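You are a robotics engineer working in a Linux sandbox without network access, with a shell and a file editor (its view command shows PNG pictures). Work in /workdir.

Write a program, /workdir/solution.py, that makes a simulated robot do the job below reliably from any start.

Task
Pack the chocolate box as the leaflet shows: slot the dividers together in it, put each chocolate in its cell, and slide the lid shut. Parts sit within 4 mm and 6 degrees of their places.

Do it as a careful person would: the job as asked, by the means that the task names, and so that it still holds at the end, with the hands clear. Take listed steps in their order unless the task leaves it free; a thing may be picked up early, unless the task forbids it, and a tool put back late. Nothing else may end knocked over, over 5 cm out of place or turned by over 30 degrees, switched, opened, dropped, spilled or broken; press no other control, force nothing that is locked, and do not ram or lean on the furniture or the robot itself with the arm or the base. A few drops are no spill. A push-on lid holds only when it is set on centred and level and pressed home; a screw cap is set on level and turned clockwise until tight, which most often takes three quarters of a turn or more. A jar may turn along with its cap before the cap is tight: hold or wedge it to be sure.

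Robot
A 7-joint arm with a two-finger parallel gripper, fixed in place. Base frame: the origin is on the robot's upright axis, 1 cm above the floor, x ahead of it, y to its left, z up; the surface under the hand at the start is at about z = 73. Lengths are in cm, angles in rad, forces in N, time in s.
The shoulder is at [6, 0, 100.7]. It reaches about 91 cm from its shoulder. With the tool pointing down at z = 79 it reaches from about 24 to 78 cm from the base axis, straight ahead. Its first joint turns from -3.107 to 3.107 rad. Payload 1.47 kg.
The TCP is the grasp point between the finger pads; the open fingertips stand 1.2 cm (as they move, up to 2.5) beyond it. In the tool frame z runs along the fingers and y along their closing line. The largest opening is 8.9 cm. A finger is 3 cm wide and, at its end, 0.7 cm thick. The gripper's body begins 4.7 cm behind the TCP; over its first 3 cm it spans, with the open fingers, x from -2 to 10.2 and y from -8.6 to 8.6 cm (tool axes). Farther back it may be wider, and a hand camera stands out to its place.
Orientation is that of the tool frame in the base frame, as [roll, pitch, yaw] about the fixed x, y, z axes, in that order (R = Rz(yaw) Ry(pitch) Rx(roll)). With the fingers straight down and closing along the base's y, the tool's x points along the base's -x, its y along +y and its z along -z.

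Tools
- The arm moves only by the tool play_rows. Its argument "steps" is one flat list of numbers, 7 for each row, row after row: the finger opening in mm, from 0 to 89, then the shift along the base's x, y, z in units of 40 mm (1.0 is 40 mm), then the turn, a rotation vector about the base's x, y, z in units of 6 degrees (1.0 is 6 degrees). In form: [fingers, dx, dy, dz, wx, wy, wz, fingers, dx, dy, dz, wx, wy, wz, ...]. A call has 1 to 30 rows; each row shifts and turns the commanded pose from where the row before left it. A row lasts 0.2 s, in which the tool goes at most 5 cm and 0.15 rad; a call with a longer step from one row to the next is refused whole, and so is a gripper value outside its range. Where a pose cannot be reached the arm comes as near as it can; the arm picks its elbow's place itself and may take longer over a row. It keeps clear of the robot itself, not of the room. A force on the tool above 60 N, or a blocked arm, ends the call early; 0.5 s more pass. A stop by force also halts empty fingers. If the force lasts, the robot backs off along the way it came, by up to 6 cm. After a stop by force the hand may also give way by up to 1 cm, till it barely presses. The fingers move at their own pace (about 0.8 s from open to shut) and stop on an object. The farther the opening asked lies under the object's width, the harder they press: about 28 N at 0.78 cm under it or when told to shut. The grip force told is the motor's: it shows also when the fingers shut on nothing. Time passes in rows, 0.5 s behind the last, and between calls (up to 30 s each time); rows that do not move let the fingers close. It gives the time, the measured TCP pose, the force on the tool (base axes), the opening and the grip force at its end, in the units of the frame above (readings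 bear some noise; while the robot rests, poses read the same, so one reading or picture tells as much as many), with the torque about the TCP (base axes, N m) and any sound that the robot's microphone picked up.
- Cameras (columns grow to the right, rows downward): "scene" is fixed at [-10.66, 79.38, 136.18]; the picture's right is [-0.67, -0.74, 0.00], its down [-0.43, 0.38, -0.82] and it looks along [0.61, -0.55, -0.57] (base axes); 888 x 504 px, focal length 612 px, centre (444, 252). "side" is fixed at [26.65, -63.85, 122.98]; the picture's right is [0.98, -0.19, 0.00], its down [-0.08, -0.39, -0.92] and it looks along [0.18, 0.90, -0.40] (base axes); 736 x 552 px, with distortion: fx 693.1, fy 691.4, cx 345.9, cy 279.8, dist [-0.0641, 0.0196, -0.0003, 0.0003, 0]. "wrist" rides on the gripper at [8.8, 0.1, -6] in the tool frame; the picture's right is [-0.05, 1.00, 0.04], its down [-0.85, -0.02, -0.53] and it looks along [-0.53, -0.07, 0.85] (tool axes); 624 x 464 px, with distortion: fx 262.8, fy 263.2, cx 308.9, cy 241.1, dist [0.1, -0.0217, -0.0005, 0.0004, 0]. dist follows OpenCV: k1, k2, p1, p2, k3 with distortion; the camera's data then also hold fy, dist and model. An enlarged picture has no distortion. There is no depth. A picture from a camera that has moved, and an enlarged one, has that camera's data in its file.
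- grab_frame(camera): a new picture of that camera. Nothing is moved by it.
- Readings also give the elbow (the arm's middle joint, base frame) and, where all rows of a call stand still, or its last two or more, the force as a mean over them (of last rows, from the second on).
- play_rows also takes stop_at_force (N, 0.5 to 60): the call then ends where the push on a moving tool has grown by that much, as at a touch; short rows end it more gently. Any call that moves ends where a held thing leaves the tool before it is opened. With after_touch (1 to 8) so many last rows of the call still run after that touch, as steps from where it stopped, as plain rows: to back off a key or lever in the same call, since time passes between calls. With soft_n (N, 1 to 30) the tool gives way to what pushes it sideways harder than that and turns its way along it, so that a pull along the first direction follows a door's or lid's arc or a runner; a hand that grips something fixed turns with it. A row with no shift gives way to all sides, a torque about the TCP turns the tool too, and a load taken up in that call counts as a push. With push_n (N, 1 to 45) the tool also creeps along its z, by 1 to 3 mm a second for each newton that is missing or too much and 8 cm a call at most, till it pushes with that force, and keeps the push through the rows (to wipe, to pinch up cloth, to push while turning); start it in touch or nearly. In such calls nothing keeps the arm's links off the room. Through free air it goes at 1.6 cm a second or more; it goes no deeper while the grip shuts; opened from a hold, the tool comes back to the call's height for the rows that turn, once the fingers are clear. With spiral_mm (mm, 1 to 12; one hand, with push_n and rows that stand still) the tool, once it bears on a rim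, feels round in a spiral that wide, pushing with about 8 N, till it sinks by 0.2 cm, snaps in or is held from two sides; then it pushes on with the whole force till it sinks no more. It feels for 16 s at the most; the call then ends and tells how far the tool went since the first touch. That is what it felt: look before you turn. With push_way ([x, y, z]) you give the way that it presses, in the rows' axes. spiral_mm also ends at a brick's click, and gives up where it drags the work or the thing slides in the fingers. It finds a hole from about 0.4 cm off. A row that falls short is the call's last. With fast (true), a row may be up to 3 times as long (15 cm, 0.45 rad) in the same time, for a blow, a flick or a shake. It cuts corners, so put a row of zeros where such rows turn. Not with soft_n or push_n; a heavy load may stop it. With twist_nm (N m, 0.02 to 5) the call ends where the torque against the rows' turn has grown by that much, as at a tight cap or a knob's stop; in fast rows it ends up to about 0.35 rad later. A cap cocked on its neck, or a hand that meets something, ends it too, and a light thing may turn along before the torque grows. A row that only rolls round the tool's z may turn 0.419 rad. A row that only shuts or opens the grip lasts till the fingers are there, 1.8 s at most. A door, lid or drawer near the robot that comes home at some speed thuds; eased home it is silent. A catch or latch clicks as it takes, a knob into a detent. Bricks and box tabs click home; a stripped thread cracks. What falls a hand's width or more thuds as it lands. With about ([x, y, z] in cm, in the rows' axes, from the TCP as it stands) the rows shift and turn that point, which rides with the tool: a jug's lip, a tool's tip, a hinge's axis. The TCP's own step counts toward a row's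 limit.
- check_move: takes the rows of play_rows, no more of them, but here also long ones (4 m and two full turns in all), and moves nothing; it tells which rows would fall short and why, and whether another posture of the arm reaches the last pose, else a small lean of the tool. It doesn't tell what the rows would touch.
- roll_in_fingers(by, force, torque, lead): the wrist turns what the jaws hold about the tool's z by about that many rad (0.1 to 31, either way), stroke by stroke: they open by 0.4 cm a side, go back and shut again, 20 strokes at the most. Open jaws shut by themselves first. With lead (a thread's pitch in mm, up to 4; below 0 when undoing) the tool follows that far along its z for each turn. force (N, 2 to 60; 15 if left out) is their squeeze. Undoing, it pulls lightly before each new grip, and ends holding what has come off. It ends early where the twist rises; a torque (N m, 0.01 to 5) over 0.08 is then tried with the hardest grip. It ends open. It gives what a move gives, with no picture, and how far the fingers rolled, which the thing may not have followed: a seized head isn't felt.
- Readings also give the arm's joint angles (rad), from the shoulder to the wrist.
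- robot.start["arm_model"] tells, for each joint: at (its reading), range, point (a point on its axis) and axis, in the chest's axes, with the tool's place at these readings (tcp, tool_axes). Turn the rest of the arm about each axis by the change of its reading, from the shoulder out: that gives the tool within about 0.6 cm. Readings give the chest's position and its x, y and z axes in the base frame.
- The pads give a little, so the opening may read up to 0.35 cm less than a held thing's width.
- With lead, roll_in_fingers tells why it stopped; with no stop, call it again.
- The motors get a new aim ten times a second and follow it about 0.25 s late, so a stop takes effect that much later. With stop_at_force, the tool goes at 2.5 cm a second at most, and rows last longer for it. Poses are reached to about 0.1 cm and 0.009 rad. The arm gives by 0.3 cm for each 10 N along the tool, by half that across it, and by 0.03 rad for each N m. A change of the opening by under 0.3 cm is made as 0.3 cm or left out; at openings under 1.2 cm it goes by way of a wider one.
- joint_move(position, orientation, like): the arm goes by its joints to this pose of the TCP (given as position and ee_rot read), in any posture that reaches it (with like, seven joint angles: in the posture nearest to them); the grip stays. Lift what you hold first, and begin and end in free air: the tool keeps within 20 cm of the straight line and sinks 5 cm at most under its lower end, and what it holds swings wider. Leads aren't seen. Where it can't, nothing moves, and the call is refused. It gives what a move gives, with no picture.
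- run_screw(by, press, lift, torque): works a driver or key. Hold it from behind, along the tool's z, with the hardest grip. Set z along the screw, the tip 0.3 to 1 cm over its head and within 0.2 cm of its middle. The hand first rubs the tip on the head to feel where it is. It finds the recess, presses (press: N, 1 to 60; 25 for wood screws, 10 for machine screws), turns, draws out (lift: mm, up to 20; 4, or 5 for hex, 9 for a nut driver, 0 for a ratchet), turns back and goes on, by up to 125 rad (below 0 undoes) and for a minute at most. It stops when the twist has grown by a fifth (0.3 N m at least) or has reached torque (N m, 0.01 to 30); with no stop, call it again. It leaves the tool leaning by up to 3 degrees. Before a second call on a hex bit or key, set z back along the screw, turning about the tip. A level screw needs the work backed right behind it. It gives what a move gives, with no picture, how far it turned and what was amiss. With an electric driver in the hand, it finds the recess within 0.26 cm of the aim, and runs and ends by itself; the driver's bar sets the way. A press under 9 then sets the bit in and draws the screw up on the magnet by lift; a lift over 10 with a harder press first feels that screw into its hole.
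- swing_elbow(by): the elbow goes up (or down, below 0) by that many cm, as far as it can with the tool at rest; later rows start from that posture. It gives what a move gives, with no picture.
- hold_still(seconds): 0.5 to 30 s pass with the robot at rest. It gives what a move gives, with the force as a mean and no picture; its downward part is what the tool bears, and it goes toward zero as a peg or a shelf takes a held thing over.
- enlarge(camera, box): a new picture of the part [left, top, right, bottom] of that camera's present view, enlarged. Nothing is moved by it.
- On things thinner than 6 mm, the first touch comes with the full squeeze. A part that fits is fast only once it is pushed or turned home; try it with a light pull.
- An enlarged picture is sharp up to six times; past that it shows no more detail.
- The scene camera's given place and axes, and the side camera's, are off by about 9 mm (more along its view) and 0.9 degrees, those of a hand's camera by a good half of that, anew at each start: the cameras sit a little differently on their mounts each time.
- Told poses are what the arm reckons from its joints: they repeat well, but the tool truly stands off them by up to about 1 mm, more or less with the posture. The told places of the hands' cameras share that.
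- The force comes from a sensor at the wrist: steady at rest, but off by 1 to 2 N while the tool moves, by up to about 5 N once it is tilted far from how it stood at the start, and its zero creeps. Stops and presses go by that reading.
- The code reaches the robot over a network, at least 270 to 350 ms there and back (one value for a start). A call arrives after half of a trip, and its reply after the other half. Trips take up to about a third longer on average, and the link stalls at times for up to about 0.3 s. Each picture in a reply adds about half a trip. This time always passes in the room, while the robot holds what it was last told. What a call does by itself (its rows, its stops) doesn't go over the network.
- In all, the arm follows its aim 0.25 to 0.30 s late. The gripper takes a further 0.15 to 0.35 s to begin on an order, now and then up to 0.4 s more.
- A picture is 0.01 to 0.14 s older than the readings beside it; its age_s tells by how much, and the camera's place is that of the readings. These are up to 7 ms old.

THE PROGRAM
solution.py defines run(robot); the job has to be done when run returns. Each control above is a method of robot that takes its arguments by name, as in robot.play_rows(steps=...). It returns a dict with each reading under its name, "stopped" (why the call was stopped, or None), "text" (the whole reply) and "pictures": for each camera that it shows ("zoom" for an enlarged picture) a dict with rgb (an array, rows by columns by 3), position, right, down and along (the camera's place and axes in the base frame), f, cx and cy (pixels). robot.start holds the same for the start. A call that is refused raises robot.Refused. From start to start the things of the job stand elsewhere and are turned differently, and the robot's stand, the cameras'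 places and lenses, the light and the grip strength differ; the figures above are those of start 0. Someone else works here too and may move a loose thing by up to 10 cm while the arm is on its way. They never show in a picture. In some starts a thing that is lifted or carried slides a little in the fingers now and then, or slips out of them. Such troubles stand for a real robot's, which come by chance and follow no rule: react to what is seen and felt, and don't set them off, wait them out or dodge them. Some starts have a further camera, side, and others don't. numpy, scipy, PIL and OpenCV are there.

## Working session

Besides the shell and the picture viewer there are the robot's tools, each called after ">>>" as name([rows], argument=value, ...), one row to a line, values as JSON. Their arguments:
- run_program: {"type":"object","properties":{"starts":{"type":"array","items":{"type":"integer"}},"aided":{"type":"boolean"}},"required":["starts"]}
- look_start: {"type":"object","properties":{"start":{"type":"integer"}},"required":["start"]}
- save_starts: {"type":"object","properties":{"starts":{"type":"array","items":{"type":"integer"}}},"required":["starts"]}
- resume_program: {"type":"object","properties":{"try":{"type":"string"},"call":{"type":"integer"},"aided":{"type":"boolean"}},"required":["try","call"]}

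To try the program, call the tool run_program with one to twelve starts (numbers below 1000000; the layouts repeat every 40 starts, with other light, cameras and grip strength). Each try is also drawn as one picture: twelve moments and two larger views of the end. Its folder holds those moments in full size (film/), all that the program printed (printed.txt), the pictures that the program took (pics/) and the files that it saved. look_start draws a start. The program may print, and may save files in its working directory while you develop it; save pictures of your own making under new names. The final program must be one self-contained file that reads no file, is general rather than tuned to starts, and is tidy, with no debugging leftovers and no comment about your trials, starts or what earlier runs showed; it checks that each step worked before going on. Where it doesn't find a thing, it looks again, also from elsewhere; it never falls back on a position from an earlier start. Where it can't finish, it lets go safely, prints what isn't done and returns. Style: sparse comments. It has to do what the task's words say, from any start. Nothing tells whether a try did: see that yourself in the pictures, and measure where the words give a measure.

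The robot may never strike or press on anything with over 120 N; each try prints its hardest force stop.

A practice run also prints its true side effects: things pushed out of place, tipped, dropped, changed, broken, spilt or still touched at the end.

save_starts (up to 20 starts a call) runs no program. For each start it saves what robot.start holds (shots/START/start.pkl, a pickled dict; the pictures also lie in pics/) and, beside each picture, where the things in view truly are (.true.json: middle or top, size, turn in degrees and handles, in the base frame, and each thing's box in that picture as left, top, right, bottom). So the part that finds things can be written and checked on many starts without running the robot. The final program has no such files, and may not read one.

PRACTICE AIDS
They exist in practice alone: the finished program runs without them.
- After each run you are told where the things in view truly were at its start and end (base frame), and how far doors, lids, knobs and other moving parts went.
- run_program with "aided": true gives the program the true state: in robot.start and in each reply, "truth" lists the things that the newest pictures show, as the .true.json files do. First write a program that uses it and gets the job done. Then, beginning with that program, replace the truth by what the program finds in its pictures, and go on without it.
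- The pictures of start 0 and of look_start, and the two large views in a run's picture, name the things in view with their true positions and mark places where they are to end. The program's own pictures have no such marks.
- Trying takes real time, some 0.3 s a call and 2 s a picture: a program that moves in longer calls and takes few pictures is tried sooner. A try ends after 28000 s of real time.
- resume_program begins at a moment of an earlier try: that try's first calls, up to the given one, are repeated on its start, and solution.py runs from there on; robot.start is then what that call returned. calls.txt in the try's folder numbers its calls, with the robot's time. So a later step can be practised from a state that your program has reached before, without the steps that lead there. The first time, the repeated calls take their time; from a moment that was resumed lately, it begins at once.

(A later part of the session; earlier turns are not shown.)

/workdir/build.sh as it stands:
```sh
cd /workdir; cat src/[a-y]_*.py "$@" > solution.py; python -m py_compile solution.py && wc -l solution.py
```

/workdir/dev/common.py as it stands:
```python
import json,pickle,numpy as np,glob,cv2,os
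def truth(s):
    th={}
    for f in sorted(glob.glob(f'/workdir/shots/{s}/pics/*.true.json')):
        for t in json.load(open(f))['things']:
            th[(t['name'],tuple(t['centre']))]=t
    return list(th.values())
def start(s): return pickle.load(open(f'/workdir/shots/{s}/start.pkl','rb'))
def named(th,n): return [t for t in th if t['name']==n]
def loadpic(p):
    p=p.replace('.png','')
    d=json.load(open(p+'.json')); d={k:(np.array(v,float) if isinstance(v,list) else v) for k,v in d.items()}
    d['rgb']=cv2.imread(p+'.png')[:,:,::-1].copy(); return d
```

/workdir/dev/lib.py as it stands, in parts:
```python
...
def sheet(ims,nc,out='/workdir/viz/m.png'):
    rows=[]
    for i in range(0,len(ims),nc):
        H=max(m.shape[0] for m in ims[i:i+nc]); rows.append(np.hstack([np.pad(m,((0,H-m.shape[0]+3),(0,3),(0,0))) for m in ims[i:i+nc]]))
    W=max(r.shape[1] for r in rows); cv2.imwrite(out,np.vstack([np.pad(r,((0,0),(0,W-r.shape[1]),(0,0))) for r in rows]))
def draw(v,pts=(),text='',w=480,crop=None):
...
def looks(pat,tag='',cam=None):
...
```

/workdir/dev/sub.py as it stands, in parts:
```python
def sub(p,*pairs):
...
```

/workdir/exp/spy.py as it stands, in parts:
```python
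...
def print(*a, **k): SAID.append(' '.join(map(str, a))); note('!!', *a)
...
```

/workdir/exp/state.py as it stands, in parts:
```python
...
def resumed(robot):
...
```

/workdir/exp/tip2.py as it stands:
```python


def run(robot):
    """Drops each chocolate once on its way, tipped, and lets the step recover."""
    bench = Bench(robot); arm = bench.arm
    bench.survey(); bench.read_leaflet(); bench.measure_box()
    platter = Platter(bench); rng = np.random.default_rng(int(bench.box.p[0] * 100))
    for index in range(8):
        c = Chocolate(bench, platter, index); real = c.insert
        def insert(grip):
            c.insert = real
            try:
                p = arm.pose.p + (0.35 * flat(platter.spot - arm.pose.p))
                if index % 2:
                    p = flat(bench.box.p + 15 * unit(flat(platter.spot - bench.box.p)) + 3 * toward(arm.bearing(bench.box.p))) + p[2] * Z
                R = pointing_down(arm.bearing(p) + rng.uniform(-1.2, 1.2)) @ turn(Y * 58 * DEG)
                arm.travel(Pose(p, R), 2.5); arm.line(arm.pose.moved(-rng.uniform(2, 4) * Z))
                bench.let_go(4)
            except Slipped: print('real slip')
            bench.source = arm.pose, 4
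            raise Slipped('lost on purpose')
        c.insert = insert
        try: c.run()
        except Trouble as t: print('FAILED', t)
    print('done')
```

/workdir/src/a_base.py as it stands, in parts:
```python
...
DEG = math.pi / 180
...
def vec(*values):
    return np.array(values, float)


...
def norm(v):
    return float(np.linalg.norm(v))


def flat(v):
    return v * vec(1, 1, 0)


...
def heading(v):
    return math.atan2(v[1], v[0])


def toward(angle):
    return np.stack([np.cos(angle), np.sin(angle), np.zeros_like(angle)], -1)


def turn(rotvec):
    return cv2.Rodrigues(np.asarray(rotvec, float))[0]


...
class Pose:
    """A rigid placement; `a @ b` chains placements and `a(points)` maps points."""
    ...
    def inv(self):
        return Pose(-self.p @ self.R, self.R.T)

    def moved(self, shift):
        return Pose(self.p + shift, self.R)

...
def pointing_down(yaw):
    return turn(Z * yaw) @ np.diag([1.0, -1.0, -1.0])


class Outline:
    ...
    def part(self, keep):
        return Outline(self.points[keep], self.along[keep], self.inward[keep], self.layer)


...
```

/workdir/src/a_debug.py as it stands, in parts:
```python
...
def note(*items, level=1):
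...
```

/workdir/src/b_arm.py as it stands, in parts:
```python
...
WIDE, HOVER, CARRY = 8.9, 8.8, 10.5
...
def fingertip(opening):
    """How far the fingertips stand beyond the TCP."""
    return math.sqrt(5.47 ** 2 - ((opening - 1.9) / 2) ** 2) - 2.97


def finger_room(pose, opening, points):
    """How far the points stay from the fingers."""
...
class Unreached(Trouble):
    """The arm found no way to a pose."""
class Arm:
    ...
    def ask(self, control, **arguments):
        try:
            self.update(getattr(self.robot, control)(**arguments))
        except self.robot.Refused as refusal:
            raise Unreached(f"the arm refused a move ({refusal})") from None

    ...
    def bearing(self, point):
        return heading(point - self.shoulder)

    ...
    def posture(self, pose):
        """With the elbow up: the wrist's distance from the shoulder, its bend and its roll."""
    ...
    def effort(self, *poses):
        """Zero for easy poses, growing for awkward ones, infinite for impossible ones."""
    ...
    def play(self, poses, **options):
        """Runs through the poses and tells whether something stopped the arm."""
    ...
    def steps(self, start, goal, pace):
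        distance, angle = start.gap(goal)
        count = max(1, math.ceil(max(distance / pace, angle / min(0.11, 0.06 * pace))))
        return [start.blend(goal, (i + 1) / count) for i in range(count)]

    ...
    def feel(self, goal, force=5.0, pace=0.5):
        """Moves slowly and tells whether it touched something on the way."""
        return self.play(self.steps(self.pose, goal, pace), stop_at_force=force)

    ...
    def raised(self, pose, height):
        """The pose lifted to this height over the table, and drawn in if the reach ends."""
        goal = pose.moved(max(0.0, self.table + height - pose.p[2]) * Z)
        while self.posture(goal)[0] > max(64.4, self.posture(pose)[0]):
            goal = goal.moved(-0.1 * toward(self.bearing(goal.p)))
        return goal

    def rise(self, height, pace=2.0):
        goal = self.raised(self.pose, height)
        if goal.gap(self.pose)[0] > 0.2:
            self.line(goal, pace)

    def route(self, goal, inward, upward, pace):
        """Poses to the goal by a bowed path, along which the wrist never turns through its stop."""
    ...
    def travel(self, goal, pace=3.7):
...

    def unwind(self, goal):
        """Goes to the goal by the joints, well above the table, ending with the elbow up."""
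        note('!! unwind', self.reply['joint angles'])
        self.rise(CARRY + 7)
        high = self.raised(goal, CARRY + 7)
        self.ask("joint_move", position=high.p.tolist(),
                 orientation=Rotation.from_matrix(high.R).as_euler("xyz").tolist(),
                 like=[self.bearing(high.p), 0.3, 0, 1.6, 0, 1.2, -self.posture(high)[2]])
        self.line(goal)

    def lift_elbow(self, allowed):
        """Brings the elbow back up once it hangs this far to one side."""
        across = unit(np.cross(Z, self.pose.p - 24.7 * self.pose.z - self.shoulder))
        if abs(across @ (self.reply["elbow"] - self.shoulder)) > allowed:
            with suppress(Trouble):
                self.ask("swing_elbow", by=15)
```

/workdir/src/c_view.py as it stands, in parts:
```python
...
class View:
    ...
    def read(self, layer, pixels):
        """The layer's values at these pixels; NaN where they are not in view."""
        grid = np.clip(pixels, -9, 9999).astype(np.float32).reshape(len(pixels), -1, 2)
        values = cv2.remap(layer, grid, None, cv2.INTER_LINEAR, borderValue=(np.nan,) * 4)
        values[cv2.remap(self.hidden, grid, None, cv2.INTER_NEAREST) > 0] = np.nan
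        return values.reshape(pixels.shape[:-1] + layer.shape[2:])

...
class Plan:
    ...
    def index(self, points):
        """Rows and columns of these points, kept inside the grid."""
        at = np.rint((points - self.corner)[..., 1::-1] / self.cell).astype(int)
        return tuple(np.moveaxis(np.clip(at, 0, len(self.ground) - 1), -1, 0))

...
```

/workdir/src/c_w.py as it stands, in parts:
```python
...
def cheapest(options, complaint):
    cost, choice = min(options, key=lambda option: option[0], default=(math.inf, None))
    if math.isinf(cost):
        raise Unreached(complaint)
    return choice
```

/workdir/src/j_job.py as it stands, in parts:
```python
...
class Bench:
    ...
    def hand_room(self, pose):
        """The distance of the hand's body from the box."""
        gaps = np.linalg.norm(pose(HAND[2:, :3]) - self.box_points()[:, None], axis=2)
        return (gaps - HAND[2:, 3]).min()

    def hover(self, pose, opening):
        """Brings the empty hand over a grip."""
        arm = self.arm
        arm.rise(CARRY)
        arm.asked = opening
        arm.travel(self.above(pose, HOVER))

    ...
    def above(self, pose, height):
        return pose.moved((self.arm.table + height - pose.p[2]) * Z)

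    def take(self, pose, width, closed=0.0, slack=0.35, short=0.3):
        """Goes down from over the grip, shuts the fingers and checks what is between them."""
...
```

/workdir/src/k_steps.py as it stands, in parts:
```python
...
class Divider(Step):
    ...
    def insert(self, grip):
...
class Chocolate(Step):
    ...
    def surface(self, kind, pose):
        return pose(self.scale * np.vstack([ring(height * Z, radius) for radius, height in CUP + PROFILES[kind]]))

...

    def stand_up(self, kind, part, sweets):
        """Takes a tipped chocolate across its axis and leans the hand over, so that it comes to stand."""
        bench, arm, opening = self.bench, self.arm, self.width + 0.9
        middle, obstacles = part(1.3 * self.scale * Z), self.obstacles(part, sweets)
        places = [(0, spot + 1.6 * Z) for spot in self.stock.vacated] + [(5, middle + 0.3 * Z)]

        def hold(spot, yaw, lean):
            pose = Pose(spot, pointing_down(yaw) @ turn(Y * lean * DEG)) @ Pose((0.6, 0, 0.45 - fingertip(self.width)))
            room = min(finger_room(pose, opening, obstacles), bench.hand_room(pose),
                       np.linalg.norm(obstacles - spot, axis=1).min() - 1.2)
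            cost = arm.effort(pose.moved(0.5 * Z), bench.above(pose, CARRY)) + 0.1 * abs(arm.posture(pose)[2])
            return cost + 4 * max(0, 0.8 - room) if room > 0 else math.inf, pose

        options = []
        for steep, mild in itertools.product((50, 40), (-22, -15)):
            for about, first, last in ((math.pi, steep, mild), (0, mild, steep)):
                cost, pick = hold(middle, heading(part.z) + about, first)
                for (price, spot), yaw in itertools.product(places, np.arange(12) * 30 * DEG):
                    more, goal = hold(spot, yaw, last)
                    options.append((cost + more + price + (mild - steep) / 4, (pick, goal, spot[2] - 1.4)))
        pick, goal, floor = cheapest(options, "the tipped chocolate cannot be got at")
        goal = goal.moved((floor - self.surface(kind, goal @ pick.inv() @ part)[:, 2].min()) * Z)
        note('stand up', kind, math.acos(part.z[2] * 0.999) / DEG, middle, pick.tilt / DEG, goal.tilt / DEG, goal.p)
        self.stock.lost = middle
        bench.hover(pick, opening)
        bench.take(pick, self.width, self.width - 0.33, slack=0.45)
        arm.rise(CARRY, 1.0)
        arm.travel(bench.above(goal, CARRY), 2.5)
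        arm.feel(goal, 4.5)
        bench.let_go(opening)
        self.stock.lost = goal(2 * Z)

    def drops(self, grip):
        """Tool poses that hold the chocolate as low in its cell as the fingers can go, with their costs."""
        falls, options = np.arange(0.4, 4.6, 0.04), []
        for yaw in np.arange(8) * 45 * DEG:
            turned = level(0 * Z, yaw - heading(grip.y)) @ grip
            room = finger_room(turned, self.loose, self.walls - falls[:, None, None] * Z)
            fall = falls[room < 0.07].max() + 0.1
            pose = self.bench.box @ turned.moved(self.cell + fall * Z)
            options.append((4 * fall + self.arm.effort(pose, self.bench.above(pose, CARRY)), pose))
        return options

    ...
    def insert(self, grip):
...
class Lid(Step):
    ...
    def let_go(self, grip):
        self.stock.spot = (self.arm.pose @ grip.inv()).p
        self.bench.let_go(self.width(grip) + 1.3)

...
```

```bash
cd /workdir && cat > dev/u.sh <<'E'
for d in /workdir/runs/$1*; do echo $d | cut -d/ -f4; grep -E '!!|stand up|True|nudged' $d/notes.txt | grep -v 'lost on purpose' | awk '{k=$2 $3 $4 $5 $6 $7 $8; if ($2=="stand") k=$2 $4 int(substr($6,2)) int($7); if (c[k]++<2) print}' | cut -c1-130; done
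E
bash dev/u.sh 052_start51;  bash dev/u.sh 052_start8; cd dev; cat > t_x.py <<'E'
from lib import *
C=pickle.load(open('/workdir/runs/052_start150/calls.pkl','rb'))
for i in range(280,285): c=C[i]; print(i+1,c['name'],c['position'],np.round(np.array(c['ee_rot'])/DEG),c['force'],c['opening'],c['stopped'])
Ls=[l for l in looks('052_start150') if l.call in (279,280,428,429)]
for l in Ls: print([(t['name'][:9],t['centre'],t['size'],t['tilt'],t['yaw']) for t in l.truth if t['tilt']>20 or 'platter' in t['name']])
sheet([draw(l.view,text=l.call,w=600) for l in Ls],2)
E
python t_x.py
```

```text
052_start51
#88 Chocolate 1 (red) 1.00 True [-0.07 -0.09 0.000]
#138 Chocolate 2 (white) 1.00 True [0.04 0.06 0.000]
#184 Chocolate 3 (gold) 0.96 True [0.06 0.004 0.000]
#216 !! Chocolate 4 (dark): the tipped chocolate cannot be got at.
#248 Chocolate 4 (dark) 1.00 True [-0.03 -0.05 0.000]
#300 !! unwind [3.06 -1.34 -1.60 1.45 -1.33 1.57 -0.14]
#301 !! Chocolate 5 (gold): the arm was held up.
#323 !! unwind [3.06 -1.36 -1.58 1.45 -1.36 1.59 -0.15]
#324 !! Chocolate 5 (gold): the arm was held up.
#347 !! unwind [3.06 -1.39 -1.55 1.45 -1.39 1.61 -0.14]
#373 !! unwind [3.06 -1.35 -1.59 1.46 -1.35 1.57 -0.13]
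#398 !! unwind [3.06 -1.39 -1.56 1.46 -1.39 1.60 -0.14]
#423 !! unwind [3.06 -1.32 -1.62 1.46 -1.31 1.54 -0.14]
#447 !! unwind [3.06 -1.38 -1.56 1.45 -1.38 1.61 -0.13]
#471 !! unwind [3.06 -1.36 -1.59 1.45 -1.36 1.58 -0.13]
#482 !! FAILED it did not work after several attempts
#501 stand up gold 101.28 [69.04 15.03 74.70] 15.00 50.00 [69.15 13.64 77.32]
#525 stand up gold 89.66 [69.12 14.72 74.90] 50.00 22.00 [59.87 9.82 77.63]
#601 !! Chocolate 6 (dark): the tipped chocolate cannot be got at.
#620 !! Chocolate 6 (dark): the tipped chocolate cannot be got at.
#719 !! Chocolate 6 (dark): the fingers did not get hold of the part.
#723 !! FAILED it did not work after several attempts
#739 !! Chocolate 7 (red): the tipped chocolate cannot be got at.
#758 !! Chocolate 7 (red): the tipped chocolate cannot be got at.
#880 !! Chocolate 8 (white): the fingers did not get hold of the part.
#909 !! Chocolate 8 (white): the tipped chocolate cannot be got at.
#924 !! Chocolate 8 (white): the fingers did not get hold of the part.
#963 Chocolate 8 (white) 0.75 True [-0.03 0.25 0.000]
#963 !! done
052_start8
#82 Chocolate 1 (red) 1.00 True [0.015 -0.07 0.000]
#121 Chocolate 2 (white) 1.00 True [-0.02 0.02 0.000]
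#148 !! Chocolate 3 (gold): the tipped chocolate cannot be got at.
#159 !! Chocolate 3 (gold): the tipped chocolate cannot be got at.
#225 !! FAILED it did not work after several attempts
#234 !! Chocolate 4 (dark): the tipped chocolate cannot be got at.
#244 !! Chocolate 4 (dark): the tipped chocolate cannot be got at.
#321 !! FAILED it did not work after several attempts
#330 !! Chocolate 5 (gold): the tipped chocolate cannot be got at.
#340 !! Chocolate 5 (gold): the tipped chocolate cannot be got at.
#421 !! Chocolate 6 (dark): the tipped chocolate cannot be got at.
#431 !! Chocolate 6 (dark): the tipped chocolate cannot be got at.
#512 !! Chocolate 7 (red): the tipped chocolate cannot be got at.
#523 !! Chocolate 7 (red): the tipped chocolate cannot be got at.
#608 !! Chocolate 8 (white): the tipped chocolate cannot be got at.
#619 !! Chocolate 8 (white): the tipped chocolate cannot be got at.
#697 !! done
281 play_rows [47.11, 24.01, 82.34] [-180.   22.  -74.] [-0.1, -0.1, 0.6] 3.64 None
282 play_rows [47.13, 24.14, 82.32] [180.  22. -75.] [0.0, -0.1, 0.6] 3.64 None
283 play_rows [47.12, 24.16, 76.89] [180.  22. -74.] [0.2, -0.4, 1.1] 3.64 stopped in row 12: the force on the tool changed by as much as was asked; the commanded pose now lies on the row's line, as far along as the tool got
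284 play_rows [47.1, 24.14, 83.99] [180.  22. -74.] [0.0, -0.4, 0.5] 3.64 None
285 play_rows [35.58, 34.68, 88.96] [-159.  -19.   48.] [0.0, -0.1, 0.8] 3.64 None
[('gold foil', [47.0, 25.3, 74.9], [2.9, 2.8, 2.9], 79, 167.0), ('chocolate', [52.1, 12.9, 73.8], [22.3, 12.4, 0.6], 0, -57.0)]
[('dark choc', [42.2, 30.9, 74.9], [2.9, 2.8, 2.6], 79, -52.0), ('chocolate', [52.2, 12.9, 73.8], [22.3, 12.4, 0.6], 0, -57.0)]
```

View /workdir/viz/m.png

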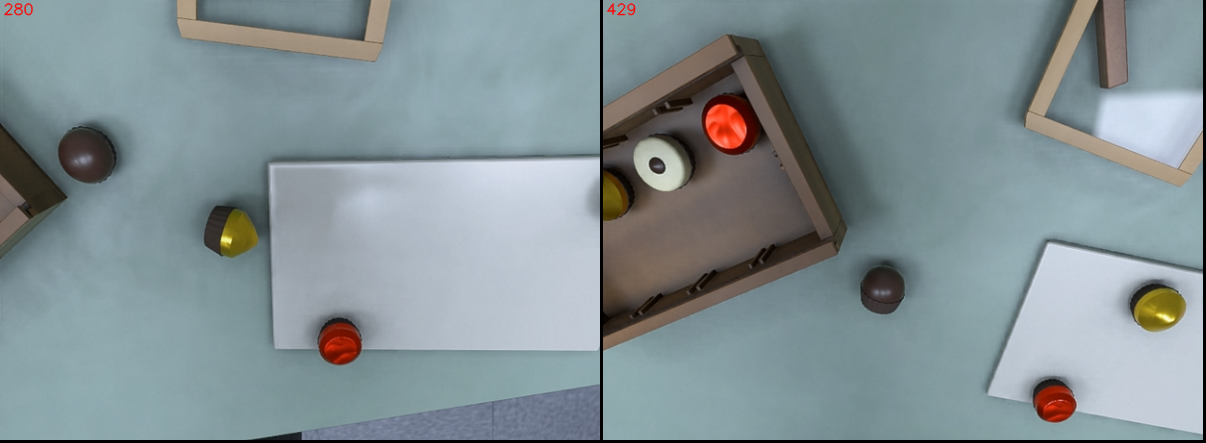

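```bash
cd /workdir && awk '{n=substr($1,2)+0; if (n>=262 && n<=326) print}' runs/052_start51/notes.txt | grep -v ' box [01]' | cut -c1-170; cd dev; cat > t_x.py <<'E'
from lib import *
C=pickle.load(open('/workdir/runs/052_start51/calls.pkl','rb'))
for i in range(268,304): c=C[i]; print(i+1,c['name'],c.get('position'),np.round(np.array(c.get('ee_rot',0))/DEG),c.get('joint angles'),c.get('elbow'),(c['stopped'] or '')[:40]) if c['name'] not in('enlarge','grab_frame') else 0
print([(t['name'][:9],t['centre'],t['tilt']) for l in looks('052_start51') if 270<l.call<300 for t in l.truth if 'gold' in t['name']][-6:])
E
python t_x.py
```

```text
#265 tumbled [[gold 2.00 0.58]]
#268 hover 0.93 [0.11 -0.03 0.000] 0.000
#271 took 2.53 2.70 7.80 [-0.04 0.011 0.06]
#276 !! Chocolate 5 (gold): lost on purpose.
#276 at [65.54 10.05 81.11] 589.60 None
#281 Chocolate 5 (gold) 0.04 False [0.35 -0.61 0.000]
#287 sweets 2
#292 tumbled [[red 2.00 0.85] [gold 2.00 0.55] [dark 77.00 0.07]]
#295 hover 1.00 [0.09 -0.002 0.000] 0.000
#298 took 2.55 2.70 7.40 [0.03 -0.06 -0.010]
#300 !! unwind [3.06 -1.34 -1.60 1.45 -1.33 1.57 -0.14]
#301 !! Chocolate 5 (gold): the arm was held up.
#301 at [50.96 42.11 85.98] 641.60 None
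#310 Chocolate 5 (gold) 0.03 False [-0.57 -0.64 0.000]
#315 sweets 3
#318 hover 1.00 [0.04 0.004 0.000] 0.000
#321 took 2.55 2.70 8.70 [-0.04 -0.016 0.008]
#323 !! unwind [3.06 -1.36 -1.58 1.45 -1.36 1.59 -0.15]
#324 !! Chocolate 5 (gold): the arm was held up.
#324 at [50.64 42.36 85.98] 692.10 None
269 play_rows [67.83, 8.46, 82.42] [-180.   -0.   15.] [2.901, -0.733, -2.644, 1.503, -0.384, 1.002, 0.094] [29.01, -3.1, 119.4] 
270 play_rows [67.79, 8.42, 78.0] [180.   0.  15.] [2.756, -0.89, -2.431, 1.496, -0.649, 1.004, 0.236] [30.7, -6.28, 115.99] 
271 play_rows [67.79, 8.42, 78.05] [180.   0.  15.] [2.756, -0.888, -2.431, 1.497, -0.649, 1.004, 0.236] [30.7, -6.31, 116.1] 
272 play_rows [67.81, 8.34, 84.14] [180.   0.  15.] [2.721, -0.81, -2.361, 1.466, -0.607, 1.119, 0.209] [29.21, -6.39, 118.2] 
273 play_rows [65.58, 10.03, 84.17] [-180.  -58.   59.] [1.939, -1.351, -1.888, 2.068, -0.724, 0.258, -0.895] [21.09, -25.19, 105.5] 
274 swing_elbow [65.59, 10.06, 84.18] [-180.  -58.   59.] [2.293, -0.73, -2.206, 2.023, 1.082, 0.405, -2.187] [23.61, -13.58, 120.49] 
275 play_rows [65.54, 10.05, 81.1] [-180.  -58.   59.] [2.314, -0.812, -2.227, 2.004, 1.098, 0.37, -2.26] [24.91, -14.41, 118.61] 
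276 play_rows [65.54, 10.05, 81.11] [-180.  -58.   59.] [2.314, -0.812, -2.227, 2.004, 1.098, 0.37, -2.26] [24.91, -14.41, 118.61] 
277 play_rows [65.54, 10.05, 81.11] [-180.  -58.   59.] [2.314, -0.812, -2.227, 2.004, 1.098, 0.37, -2.26] [24.91, -14.41, 118.61] 
278 play_rows [65.53, 10.1, 84.16] [-180.  -58.   59.] [2.288, -0.733, -2.199, 2.026, 1.075, 0.401, -2.182] [23.6, -13.69, 120.4] 
279 play_rows [44.63, 40.52, 87.98] [160. -14.  49.] [3.06, -0.576, -1.991, 1.979, -1.133, 1.023, 0.831] [24.1, 3.29, 124.08] 
280 swing_elbow [44.66, 40.56, 87.92] [160. -14.  49.] [3.063, -0.576, -1.995, 1.977, -1.131, 1.023, 0.831] [24.1, 3.4, 124.11] 
282 play_rows [57.97, 13.95, 93.93] [162. -17.  15.] [2.257, -0.412, -1.758, 2.054, -0.967, 0.988, 0.775] [18.0, -6.51, 127.2] 
283 swing_elbow [57.96, 14.0, 93.95] [162. -17.  15.] [2.492, -0.199, -2.077, 2.08, -0.728, 0.833, 0.634] [15.39, -1.4, 128.89] 
285 play_rows [60.01, 2.35, 93.52] [-163.  -17.    4.] [1.855, -0.374, -1.836, 2.11, -0.037, 0.667, -0.143] [14.19, -10.1, 127.51] 
286 swing_elbow [59.93, 2.37, 93.49] [-162.  -17.    4.] [2.393, -0.148, -2.428, 2.101, 0.38, 0.707, -0.429] [14.4, -3.12, 129.1] 
288 play_rows [58.23, 2.5, 92.92] [164. -25.  76.] [2.26, -0.033, -2.293, 2.265, 0.653, 0.56, -1.81] [11.91, -0.91, 129.91] 
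290 play_rows [65.04, 9.16, 95.65] [-180.   -1.    9.] [2.716, -0.536, -2.382, 1.503, -0.379, 1.23, 0.218] [24.09, -4.19, 124.03] 
291 swing_elbow [65.04, 9.16, 95.67] [-180.   -1.   10.] [2.848, -0.483, -2.569, 1.51, -0.269, 1.206, 0.152] [23.62, -2.31, 124.6] 
293 play_rows [68.08, 14.55, 82.43] [180.  -0.  15.] [2.855, -0.871, -2.391, 1.403, -0.623, 1.11, 0.305] [30.9, -3.62, 116.61] 
294 swing_elbow [68.09, 14.5, 82.45] [180.  -0.  15.] [2.979, -0.798, -2.592, 1.415, -0.447, 1.052, 0.218] [30.19, -1.2, 117.99] 
296 play_rows [68.13, 14.64, 82.42] [180.  -0.  15.] [2.944, -0.819, -2.532, 1.408, -0.499, 1.068, 0.239] [30.52, -1.8, 117.59] 
297 play_rows [68.16, 14.54, 77.24] [180.  -0.  15.] [2.847, -0.97, -2.384, 1.412, -0.719, 1.044, 0.346] [32.28, -4.21, 114.09] 
298 play_rows [68.17, 14.51, 77.27] [-180.    0.   15.] [2.847, -0.974, -2.382, 1.405, -0.712, 1.051, 0.347] [32.31, -4.19, 114.01] 
299 play_rows [68.07, 14.49, 84.18] [180.   0.  15.] [2.813, -0.883, -2.307, 1.381, -0.67, 1.173, 0.326] [30.79, -4.28, 116.59] 
300 play_rows [50.78, 42.3, 84.15] [-180.    0.   86.] [3.06, -1.34, -1.604, 1.449, -1.335, 1.569, -0.143] [34.89, 2.9, 107.2] 
301 play_rows [50.96, 42.11, 85.98] [-180.    0.   86.] [3.061, -1.353, -1.545, 1.433, -1.358, 1.627, -0.134] [34.89, 2.9, 107.2] 
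302 play_rows [68.15, 14.47, 84.05] [-180.    0.   15.] [2.611, -1.353, -1.618, 1.328, -1.349, 1.578, 0.524] [33.39, -10.02, 106.8] 
303 swing_elbow [68.17, 14.51, 84.12] [-180.    0.   15.] [2.967, -0.784, -2.566, 1.396, -0.449, 1.093, 0.206] [29.9, -1.3, 118.29] 
304 play_rows [68.12, 14.54, 82.4] [180.  -0.  15.] [2.909, -0.836, -2.477, 1.408, -0.552, 1.08, 0.269] [30.59, -2.49, 117.3] 
[('gold foil', [69.2, 14.7, 74.9], 0), ('gold foil', [52.0, 39.4, 75.4], 0), ('gold foil', [69.2, 14.7, 74.9], 0), ('gold foil', [52.0, 39.4, 75.4], 0), ('gold foil', [69.2, 14.7, 74.9], 0), ('gold foil', [52.0, 39.4, 75.4], 0)]
```

```bash
cd /workdir/dev; cat > t_x.py <<'E'
from lib import *
n=0
for f in sorted(glob.glob('/workdir/runs/0[345]*/calls.pkl')):
    C=pickle.load(open(f,'rb')); J=np.array([c['joint angles'] for c in C if 'joint angles' in c]); n+=1
    if len(J) and (abs(J[:,2]).max()>1.5 or abs(J[:,4]).max()>2): print(f.split('/')[3],len(J),'j1',J[:,0].min(),J[:,0].max(),'j3',J[:,2].min(),J[:,2].max(),'j5',J[:,4].min(),J[:,4].max(),(abs(J[:,2])>1.5).sum(),(abs(J[:,4])>2).sum(),sum(c['name']=='joint_move' for c in C))
print(n)
E
python t_x.py
```

```text
032_start36 355 j1 -2.063 2.995 j3 -1.141 2.953 j5 -0.916 0.935 24 0 0
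042_start56 234 j1 -1.976 1.747 j3 -0.333 2.827 j5 -0.864 1.122 105 0 0
052_start150 476 j1 -0.693 2.053 j3 -1.974 1.513 j5 -2.857 2.667 5 77 1
052_start51 659 j1 -0.328 3.068 j3 -3.009 0.84 j5 -2.086 1.121 351 5 0
052_start8 393 j1 -0.23 1.747 j3 -1.042 1.424 j5 -2.121 0.84 0 5 0
100
```

```bash
cd /workdir; grep -E 'tumbled|took|stand' runs/052_start51/notes.txt | awk '{n=substr($1,2)+0; if ((n>=560 && n<=640)||(n>700&&n<725)|| (n>200&&n<225)) print}' | cut -c1-150; cd dev; cat > t_x.py <<'E'
from lib import *
Ls=[l for l in looks('052_start51') if l.call in (216,601) or 712<l.call<720]+[l for l in looks('052_start8') if l.call in (148,)]
for l in Ls: print(l.call,[(t['name'][:9],t['centre'],t['tilt'],t['yaw']) for t in l.truth if t['tilt']>20])
sheet([draw(l.view,text=l.call,w=500) for l in Ls],3)
E
python t_x.py
```

```text
#216 tumbled [[dark 2.00 0.88] [dark 81.00 0.72] [white 83.00 0.08]]
#569 tumbled [[gold 2.00 0.61]]
#577 tumbled [[red 2.00 0.81] [gold 2.00 0.59] [dark 68.00 0.19] [dark 84.00 0.12]]
#577 tumbled [[white 164.00 0.68] [dark 2.00 0.65] [dark 95.00 0.39] [dark 92.00 0.32] [dark 78.00 0.26] [dark 91.00 0.26] [white 74.00 0.18]]
#577 tumbled [[dark 2.00 0.65] [white 2.00 0.50] [dark 93.00 0.48] [white 83.00 0.39] [white 76.00 0.29] [gold 79.00 0.23] [white 76.00 0.21] [dark 78
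#585 tumbled [[dark 96.00 0.19] [dark 82.00 0.18] [white 80.00 0.15] [dark 2.00 0.14] [dark 92.00 0.14] [white 2.00 0.14] [white 83.00 0.13] [dark 80.
#601 tumbled [[dark 86.00 0.73] [white 77.00 0.12] [white 80.00 0.07]]
#611 tumbled [[red 2.00 0.86] [dark 76.00 0.68] [gold 2.00 0.62] [dark 81.00 0.14] [white 2.00 0.07]]
#620 tumbled [[dark 85.00 0.80] [white 77.00 0.12] [dark 2.00 0.07]]
#630 tumbled [[red 2.00 0.84] [gold 2.00 0.67] [dark 72.00 0.64] [dark 75.00 0.14] [white 2.00 0.07]]
#639 tumbled [[dark 83.00 0.82] [white 77.00 0.08]]
#706 tumbled [[red 2.00 0.85] [dark 92.00 0.65] [gold 2.00 0.64] [dark 78.00 0.14] [white 2.00 0.08]]
#714 tumbled [[dark 2.00 0.72] [white 75.00 0.11] [white 83.00 0.07]]
#719 took 2.31 2.70 0.20 [-0.06 -0.08 0.08]
216 [('dark choc', [67.7, 31.8, 74.9], 79, -97.0)]
601 [('dark choc', [67.7, 31.8, 74.9], 79, -97.0)]
714 [('dark choc', [67.7, 31.8, 74.9], 79, -97.0)]
716 [('dark choc', [67.7, 31.8, 74.9], 79, -97.0)]
148 [('red foil ', [51.4, 23.3, 76.1], 180, -99.0), ('gold foil', [51.0, 26.8, 76.1], 129, 139.0)]
```

View /workdir/viz/m.png

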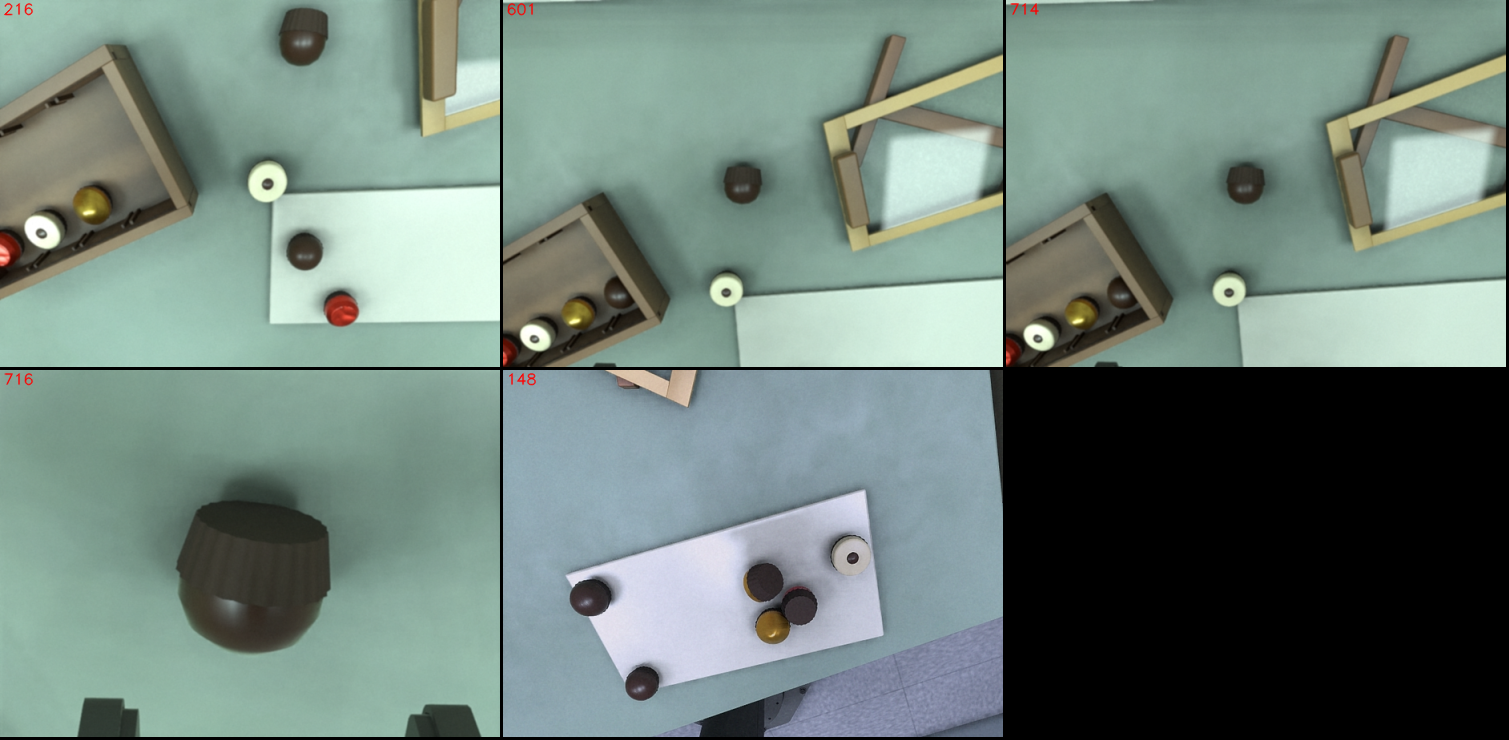

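```bash
cd /workdir && python - <<'E'
import sys; sys.path.insert(0,'dev')
from sub import sub
s=open('src/k_steps.py').read()
a=s.index('    def stand_up(self'); b=s.index('    def drops(self')
s=s[:a]+'''    def stand_up(self, kind, part, sweets):
        """Leans the hand over with a tipped chocolate, and sets it down as near upright as it can."""
        bench, arm, leans = self.bench, self.arm, (-22, -12, 0, 25, 40, 50)
        middle, obstacles = part(1.3 * self.scale * Z), self.obstacles(part, sweets)
        places = [(0, spot + 1.6 * Z) for spot in self.stock.vacated] + [(12, middle + 0.3 * Z)]

        def holds(spot, lean):
            for yaw in heading(part.z) + np.arange(12) * 30 * DEG:
                pose = Pose(spot, pointing_down(yaw) @ turn(Y * lean * DEG))
                pose = pose @ Pose((lean / 100, 0, 0.45 - fingertip(self.width)))
                room = min(finger_room(pose, self.width + 0.6, obstacles), bench.hand_room(pose),
                           np.linalg.norm(obstacles - spot, axis=1).min() - 1.0)
                cost = arm.effort(pose.moved(0.5 * Z), bench.above(pose, CARRY)) + 0.1 * abs(arm.posture(pose)[2])
                yield cost + 4 * max(0, 1.2 - room) if room > 0 else math.inf, pose

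        goals = [min(((price + cost, pose, spot[2] - 1.4) for price, spot in places
                      for cost, pose in holds(spot, lean)), key=lambda goal: goal[0]) for lean in leans]
        options = [(cost + more + math.acos(0.999 * (goal @ pick.inv() @ part).z[2]) / DEG / 3, (pick, goal, floor))
                   for lean in leans for cost, pick in holds(middle, lean) for more, goal, floor in goals]
        pick, goal, floor = cheapest(options, "the tipped chocolate cannot be got at")
        note('stand up', kind, math.acos(part.z[2] * 0.999) / DEG, middle, pick.tilt / DEG, goal.tilt / DEG, goal.p, math.acos(0.999 * (goal @ pick.inv() @ part).z[2]) / DEG)
        width, self.stock.lost = min(self.width, np.ptp(self.surface(kind, part) @ pick.y)), middle
        bench.hover(pick, self.width + 0.6)
        bench.take(pick, width, width - 0.36, slack=0.45, short=0.7)
        goal = goal.moved((floor - self.surface(kind, goal @ arm.pose.inv() @ part)[:, 2].min()) * Z)
        arm.rise(CARRY, 1.0)
        arm.travel(bench.above(goal, CARRY), 2.5)
        arm.feel(goal, 4.5)
        bench.let_go(self.width + 0.6)
        self.stock.lost = goal(2 * Z)

'''+s[b:]
open('src/k_steps.py','w').write(s)
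sub('src/b_arm.py','''        self.rise(CARRY + 7)
        high''','''        self.play(self.steps(self.pose, self.raised(self.pose, CARRY + 7), 2.0))
        high''')
sub('exp/tip2.py','''R = pointing_down(arm.bearing(p) + rng.uniform(-1.2, 1.2)) @ turn(Y * 58 * DEG)''','''R = min((pointing_down(rng.uniform(-3, 3)) @ turn(Y * 58 * DEG) for _ in range(12)), key=lambda R: int(min(9,arm.effort(Pose(p, R)))))''',
'''            try:
                p =''','''            try:
                if platter.spot is None: platter.spot = arm.pose.p
                p =''', "except Trouble as t: print('FAILED', t)", "except Trouble as t: print('FAILED', t); break")
E
cat dev/mkresume.py; python dev/mkresume.py 052_start51:299; cat > exp/unw.py <<'E'


def run(robot):
    bench = resumed(robot); arm = bench.arm; arm.asked = 2.3
    arm.travel(Pose((50.78, 42.3, 84.15), pointing_down(86 * DEG)).moved(vec(-2, 2, 0)), 3.0)
    print(arm.reply['joint angles'], arm.pose.p, arm.opening)
E
bash build.sh exp/state.py exp/unw.py exp/spy.py
```

```text
import sys,pickle,numpy as np
# usage: mkresume.py run:call ... -> exp/state.py
def plain(v):
    if isinstance(v,np.ndarray): return v.tolist()
    if isinstance(v,(list,tuple)): return [plain(u) for u in v]
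    if isinstance(v,dict): return {k:plain(u) for k,u in v.items()}
    return float(v) if isinstance(v,np.floating) else str(v) if isinstance(v,np.str_) else v
st=pickle.load(open('/workdir/shots/0/start.pkl','rb')); S=[]
for a in sys.argv[1:]:
    run,call=a.split(':'); call=int(call); d='/workdir/runs/'+run
    K=pickle.load(open(d+'/looks.pkl','rb')); C=pickle.load(open(d+'/calls.pkl','rb'))
    k=[k for k in K if k['call']>call][0]
    S.append(plain(dict(at=C[call-1]['position'],**{n:k[n] for n in ('box','scale','table','kinds','fix','leaflet')})))
open('/workdir/exp/state.py','w').write('''

STATES = %r
def resumed(robot):
    S = min(STATES, key=lambda s: norm(np.subtract(s['at'], robot.start['position'])))
    pics = {n: robot.grab_frame(camera=n)['pictures'][n] for n in S['fix']}
    robot.start = dict(robot.start, pictures=pics, arm_model=dict(point=%r))
    b = Bench(robot); b.box = Pose(*S['box']); b.scale = S['scale']; b.arm.table = S['table']; b.kinds = S['kinds']; b.station = b.box.p
    b.eyes.correction = {n: Pose(*p) for n, p in S['fix'].items()}; b.arm.leaflet = Pose(*S['leaflet'][0]), np.array(S['leaflet'][1])
    b.arm.asked = b.arm.opening
    return b
'''%(S,plain(st['arm_model']['point'])))
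2421 solution.py
```

>>> resume_program(try="052_start51", call=299)

```text
start 51: the program ran to its end; ended at 644 s after 6 calls; force stops 0; side effects: cb gold0 is still touched; cb cream1 was dropped, not set down; picture: runs/053_start51/film.png
truly, at the start (base frame, cm): chocolate box middle [51.6, 42.6, 75.8], turned 84.0 degrees; long divider middle [31.5, 61.6, 75.5], turned 17.0 degrees; short divider middle [35.7, 59.5, 75.5], turned -166.0 degrees; short divider middle [34.1, 56.7, 75.5], turned -160.0 degrees; short divider middle [34.3, 54.5, 75.5], turned -154.0 degrees; dark chocolate truffle middle [62.7, 4.0, 75.4], turned -128.0 degrees; gold foil praline middle [68.9, 8.6, 75.5], turned 134.0 degrees; white chocolate praline middle [57.4, 15.5, 75.1], turned -69.0 degrees; red foil praline middle [54.0, 17.9, 75.2], turned 32.0 degrees; white chocolate praline middle [58.7, 9.7, 75.1], turned 34.0 degrees; red foil praline middle [60.0, 19.2, 75.2], turned -155.0 degrees; dark chocolate truffle middle [56.8, 23.7, 75.4], turned -129.0 degrees; gold foil praline middle [63.5, 14.1, 75.5], turned -86.0 degrees; sliding lid middle [77.1, 19.2, 75.8], turned 137.0 degrees
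truly, at the end (base frame, cm): chocolate box middle [51.5, 42.6, 75.8], turned 144.0 degrees; long divider middle [31.5, 61.6, 75.5], turned 17.0 degrees; short divider middle [35.7, 59.5, 75.5], turned -166.0 degrees; short divider middle [34.1, 56.7, 75.5], turned -160.0 degrees; short divider middle [34.3, 54.5, 75.5], turned -154.0 degrees; dark chocolate truffle middle [67.7, 31.8, 74.9], turned -97.0 degrees; gold foil praline middle [50.1, 43.6, 83.6], turned -123.0 degrees; white chocolate praline middle [48.3, 42.0, 75.0], turned 1.0 degrees; red foil praline middle [54.0, 17.9, 75.2], turned 32.0 degrees; white chocolate praline middle [59.8, 29.1, 74.6], turned -6.0 degrees; red foil praline middle [44.9, 44.6, 75.1], turned -102.0 degrees; dark chocolate truffle middle [55.6, 36.8, 75.3], turned -55.0 degrees; gold foil praline middle [52.0, 39.4, 75.4], turned -37.0 degrees; sliding lid middle [77.1, 19.2, 75.8], turned 137.0 degrees; divider block middle [33.5, 58.4, 74.3], turned -70.0 degrees; chocolate platter middle [60.5, 14.5, 73.8], turned -58.0 degrees
0 troubles; ng_down(86 * DEG)).moved(vec(-2, 2, 0)), 3.0)
    ~~~~~~~~~~^^^^^^^^^^^^^^^^^^^^^^^^^^^^^^^^^^^^^^^^^^^^^^^^^^^^^^^^^^^^^^^^^^^^^^^^^^^^^^^
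  File "solution.py", line 361, in travel
    self.unwind(goal)
    ~~~~~~~~~~~^^^^^^
  File "solution.py", line 369, in unwind
    self.ask("joint_move", position=high.p.tolist(),
    ~~~~~~~~^^^^^^^^^^^^^^^^^^^^^^^^^^^^^^^^^^^^^^^^
             orientation=Rotation.from_matrix(high.R).as_euler("xyz").tolist(),
             ^^^^^^^^^^^^^^^^^^^^^^^^^^^^^^^^^^^^^^^^^^^^^^^^^^^^^^^^^^^^^^^^^^
             like=[self.bearing(high.p), 0.3, 0, 1.6, 0, 1.2, -self.posture(high)[2]])
             ^^^^^^^^^^^^^^^^^^^^^^^^^^^^^^^^^^^^^^^^^^^^^^^^^^^^^^^^^^^^^^^^^^^^^^^^^
  File "solution.py", line 221, in ask
    raise Unreached(f"the arm refused a move ({refusal})") from None
<run_path>.Unreached: the arm refused a move (it found no way there; nothing moved)
```

```bash
cd /workdir && python - <<'E'
s=open('src/b_arm.py').read()
a=s.index('    def unwind(self'); b=s.index('    def lift_elbow(self')
s=s[:a]+'''    def unwind(self, goal):
        """Goes to the goal by the joints, well above the table, ending with the elbow up."""
        note('!! unwind', self.reply['joint angles'])
        near = flat(self.shoulder) + 46 * toward(self.bearing(self.pose.p)) + (self.table + 22) * Z
        for pose in (self.raised(self.pose, CARRY + 2), Pose(near, self.pose.R)):
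            self.play(self.steps(self.pose, pose, 2.0))
        for pose in (self.pose, self.raised(goal, CARRY + 7)):
            with suppress(Unreached):
                self.ask("joint_move", position=pose.p.tolist(),
                         orientation=Rotation.from_matrix(pose.R).as_euler("xyz").tolist(),
                         like=[self.bearing(pose.p), 0.3, 0, 1.6, 0, 1.2, -self.posture(pose)[2]])
            note('joints', self.reply['joint angles'])
        if self.play(self.route(goal, 0, 0, 2.5) + [goal]):
            raise Unreached("the arm was held up")

'''+s[b:]
open('src/b_arm.py','w').write(s)
E
bash build.sh exp/state.py exp/unw.py exp/spy.py
```

```text
2426 solution.py
```

>>> resume_program(try="052_start51", call=299)

```text
start 51: the program ran to its end; ended at 654 s after 9 calls; force stops 0; side effects: cb gold0 is still touched; cb cream1 was dropped, not set down; picture: runs/054_start51/film.png
truly, at the start (base frame, cm): chocolate box middle [51.6, 42.6, 75.8], turned 84.0 degrees; long divider middle [31.5, 61.6, 75.5], turned 17.0 degrees; short divider middle [35.7, 59.5, 75.5], turned -166.0 degrees; short divider middle [34.1, 56.7, 75.5], turned -160.0 degrees; short divider middle [34.3, 54.5, 75.5], turned -154.0 degrees; dark chocolate truffle middle [62.7, 4.0, 75.4], turned -128.0 degrees; gold foil praline middle [68.9, 8.6, 75.5], turned 134.0 degrees; white chocolate praline middle [57.4, 15.5, 75.1], turned -69.0 degrees; red foil praline middle [54.0, 17.9, 75.2], turned 32.0 degrees; white chocolate praline middle [58.7, 9.7, 75.1], turned 34.0 degrees; red foil praline middle [60.0, 19.2, 75.2], turned -155.0 degrees; dark chocolate truffle middle [56.8, 23.7, 75.4], turned -129.0 degrees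; gold foil praline middle [63.5, 14.1, 75.5], turned -86.0 degrees; sliding lid middle [77.1, 19.2, 75.8], turned 137.0 degrees
truly, at the end (base frame, cm): chocolate box middle [51.5, 42.6, 75.8], turned 144.0 degrees; long divider middle [31.5, 61.6, 75.5], turned 17.0 degrees; short divider middle [35.7, 59.5, 75.5], turned -166.0 degrees; short divider middle [34.1, 56.7, 75.5], turned -160.0 degrees; short divider middle [34.3, 54.5, 75.5], turned -154.0 degrees; dark chocolate truffle middle [67.7, 31.8, 74.9], turned -97.0 degrees; gold foil praline middle [48.9, 45.2, 81.8], turned -120.0 degrees; white chocolate praline middle [48.3, 42.0, 75.0], turned 1.0 degrees; red foil praline middle [54.0, 17.9, 75.2], turned 32.0 degrees; white chocolate praline middle [59.8, 29.1, 74.6], turned -6.0 degrees; red foil praline middle [44.9, 44.6, 75.1], turned -102.0 degrees; dark chocolate truffle middle [55.6, 36.8, 75.3], turned -55.0 degrees; gold foil praline middle [52.0, 39.4, 75.4], turned -37.0 degrees; sliding lid middle [77.1, 19.2, 75.8], turned 137.0 degrees; divider block middle [33.5, 58.4, 74.3], turned -70.0 degrees; chocolate platter middle [60.5, 14.5, 73.8], turned -58.0 degrees
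0 troubles; [0.806, 0.613, -0.003, 1.557, 0.0, 0.969, -0.696] [48.73 44.24 84.13] 2.55
```

```bash
cd /workdir && cat runs/054*/notes.txt; bash build.sh exp/tip2.py exp/spy.py
```

```text
#4 !! unwind [3.06 -1.35 -1.58 1.48 -1.35 1.58 -0.05]
#7 joints [0.81 -0.03 -0.04 2.10 0.003 1.06 -0.68]
#8 joints [0.81 0.55 -0.012 1.45 0.003 1.15 -0.70]
#9 !! [0.81 0.61 -0.003 1.56 0.000 0.97 -0.70] [48.73 44.24 84.13] 2.55
2435 solution.py
```

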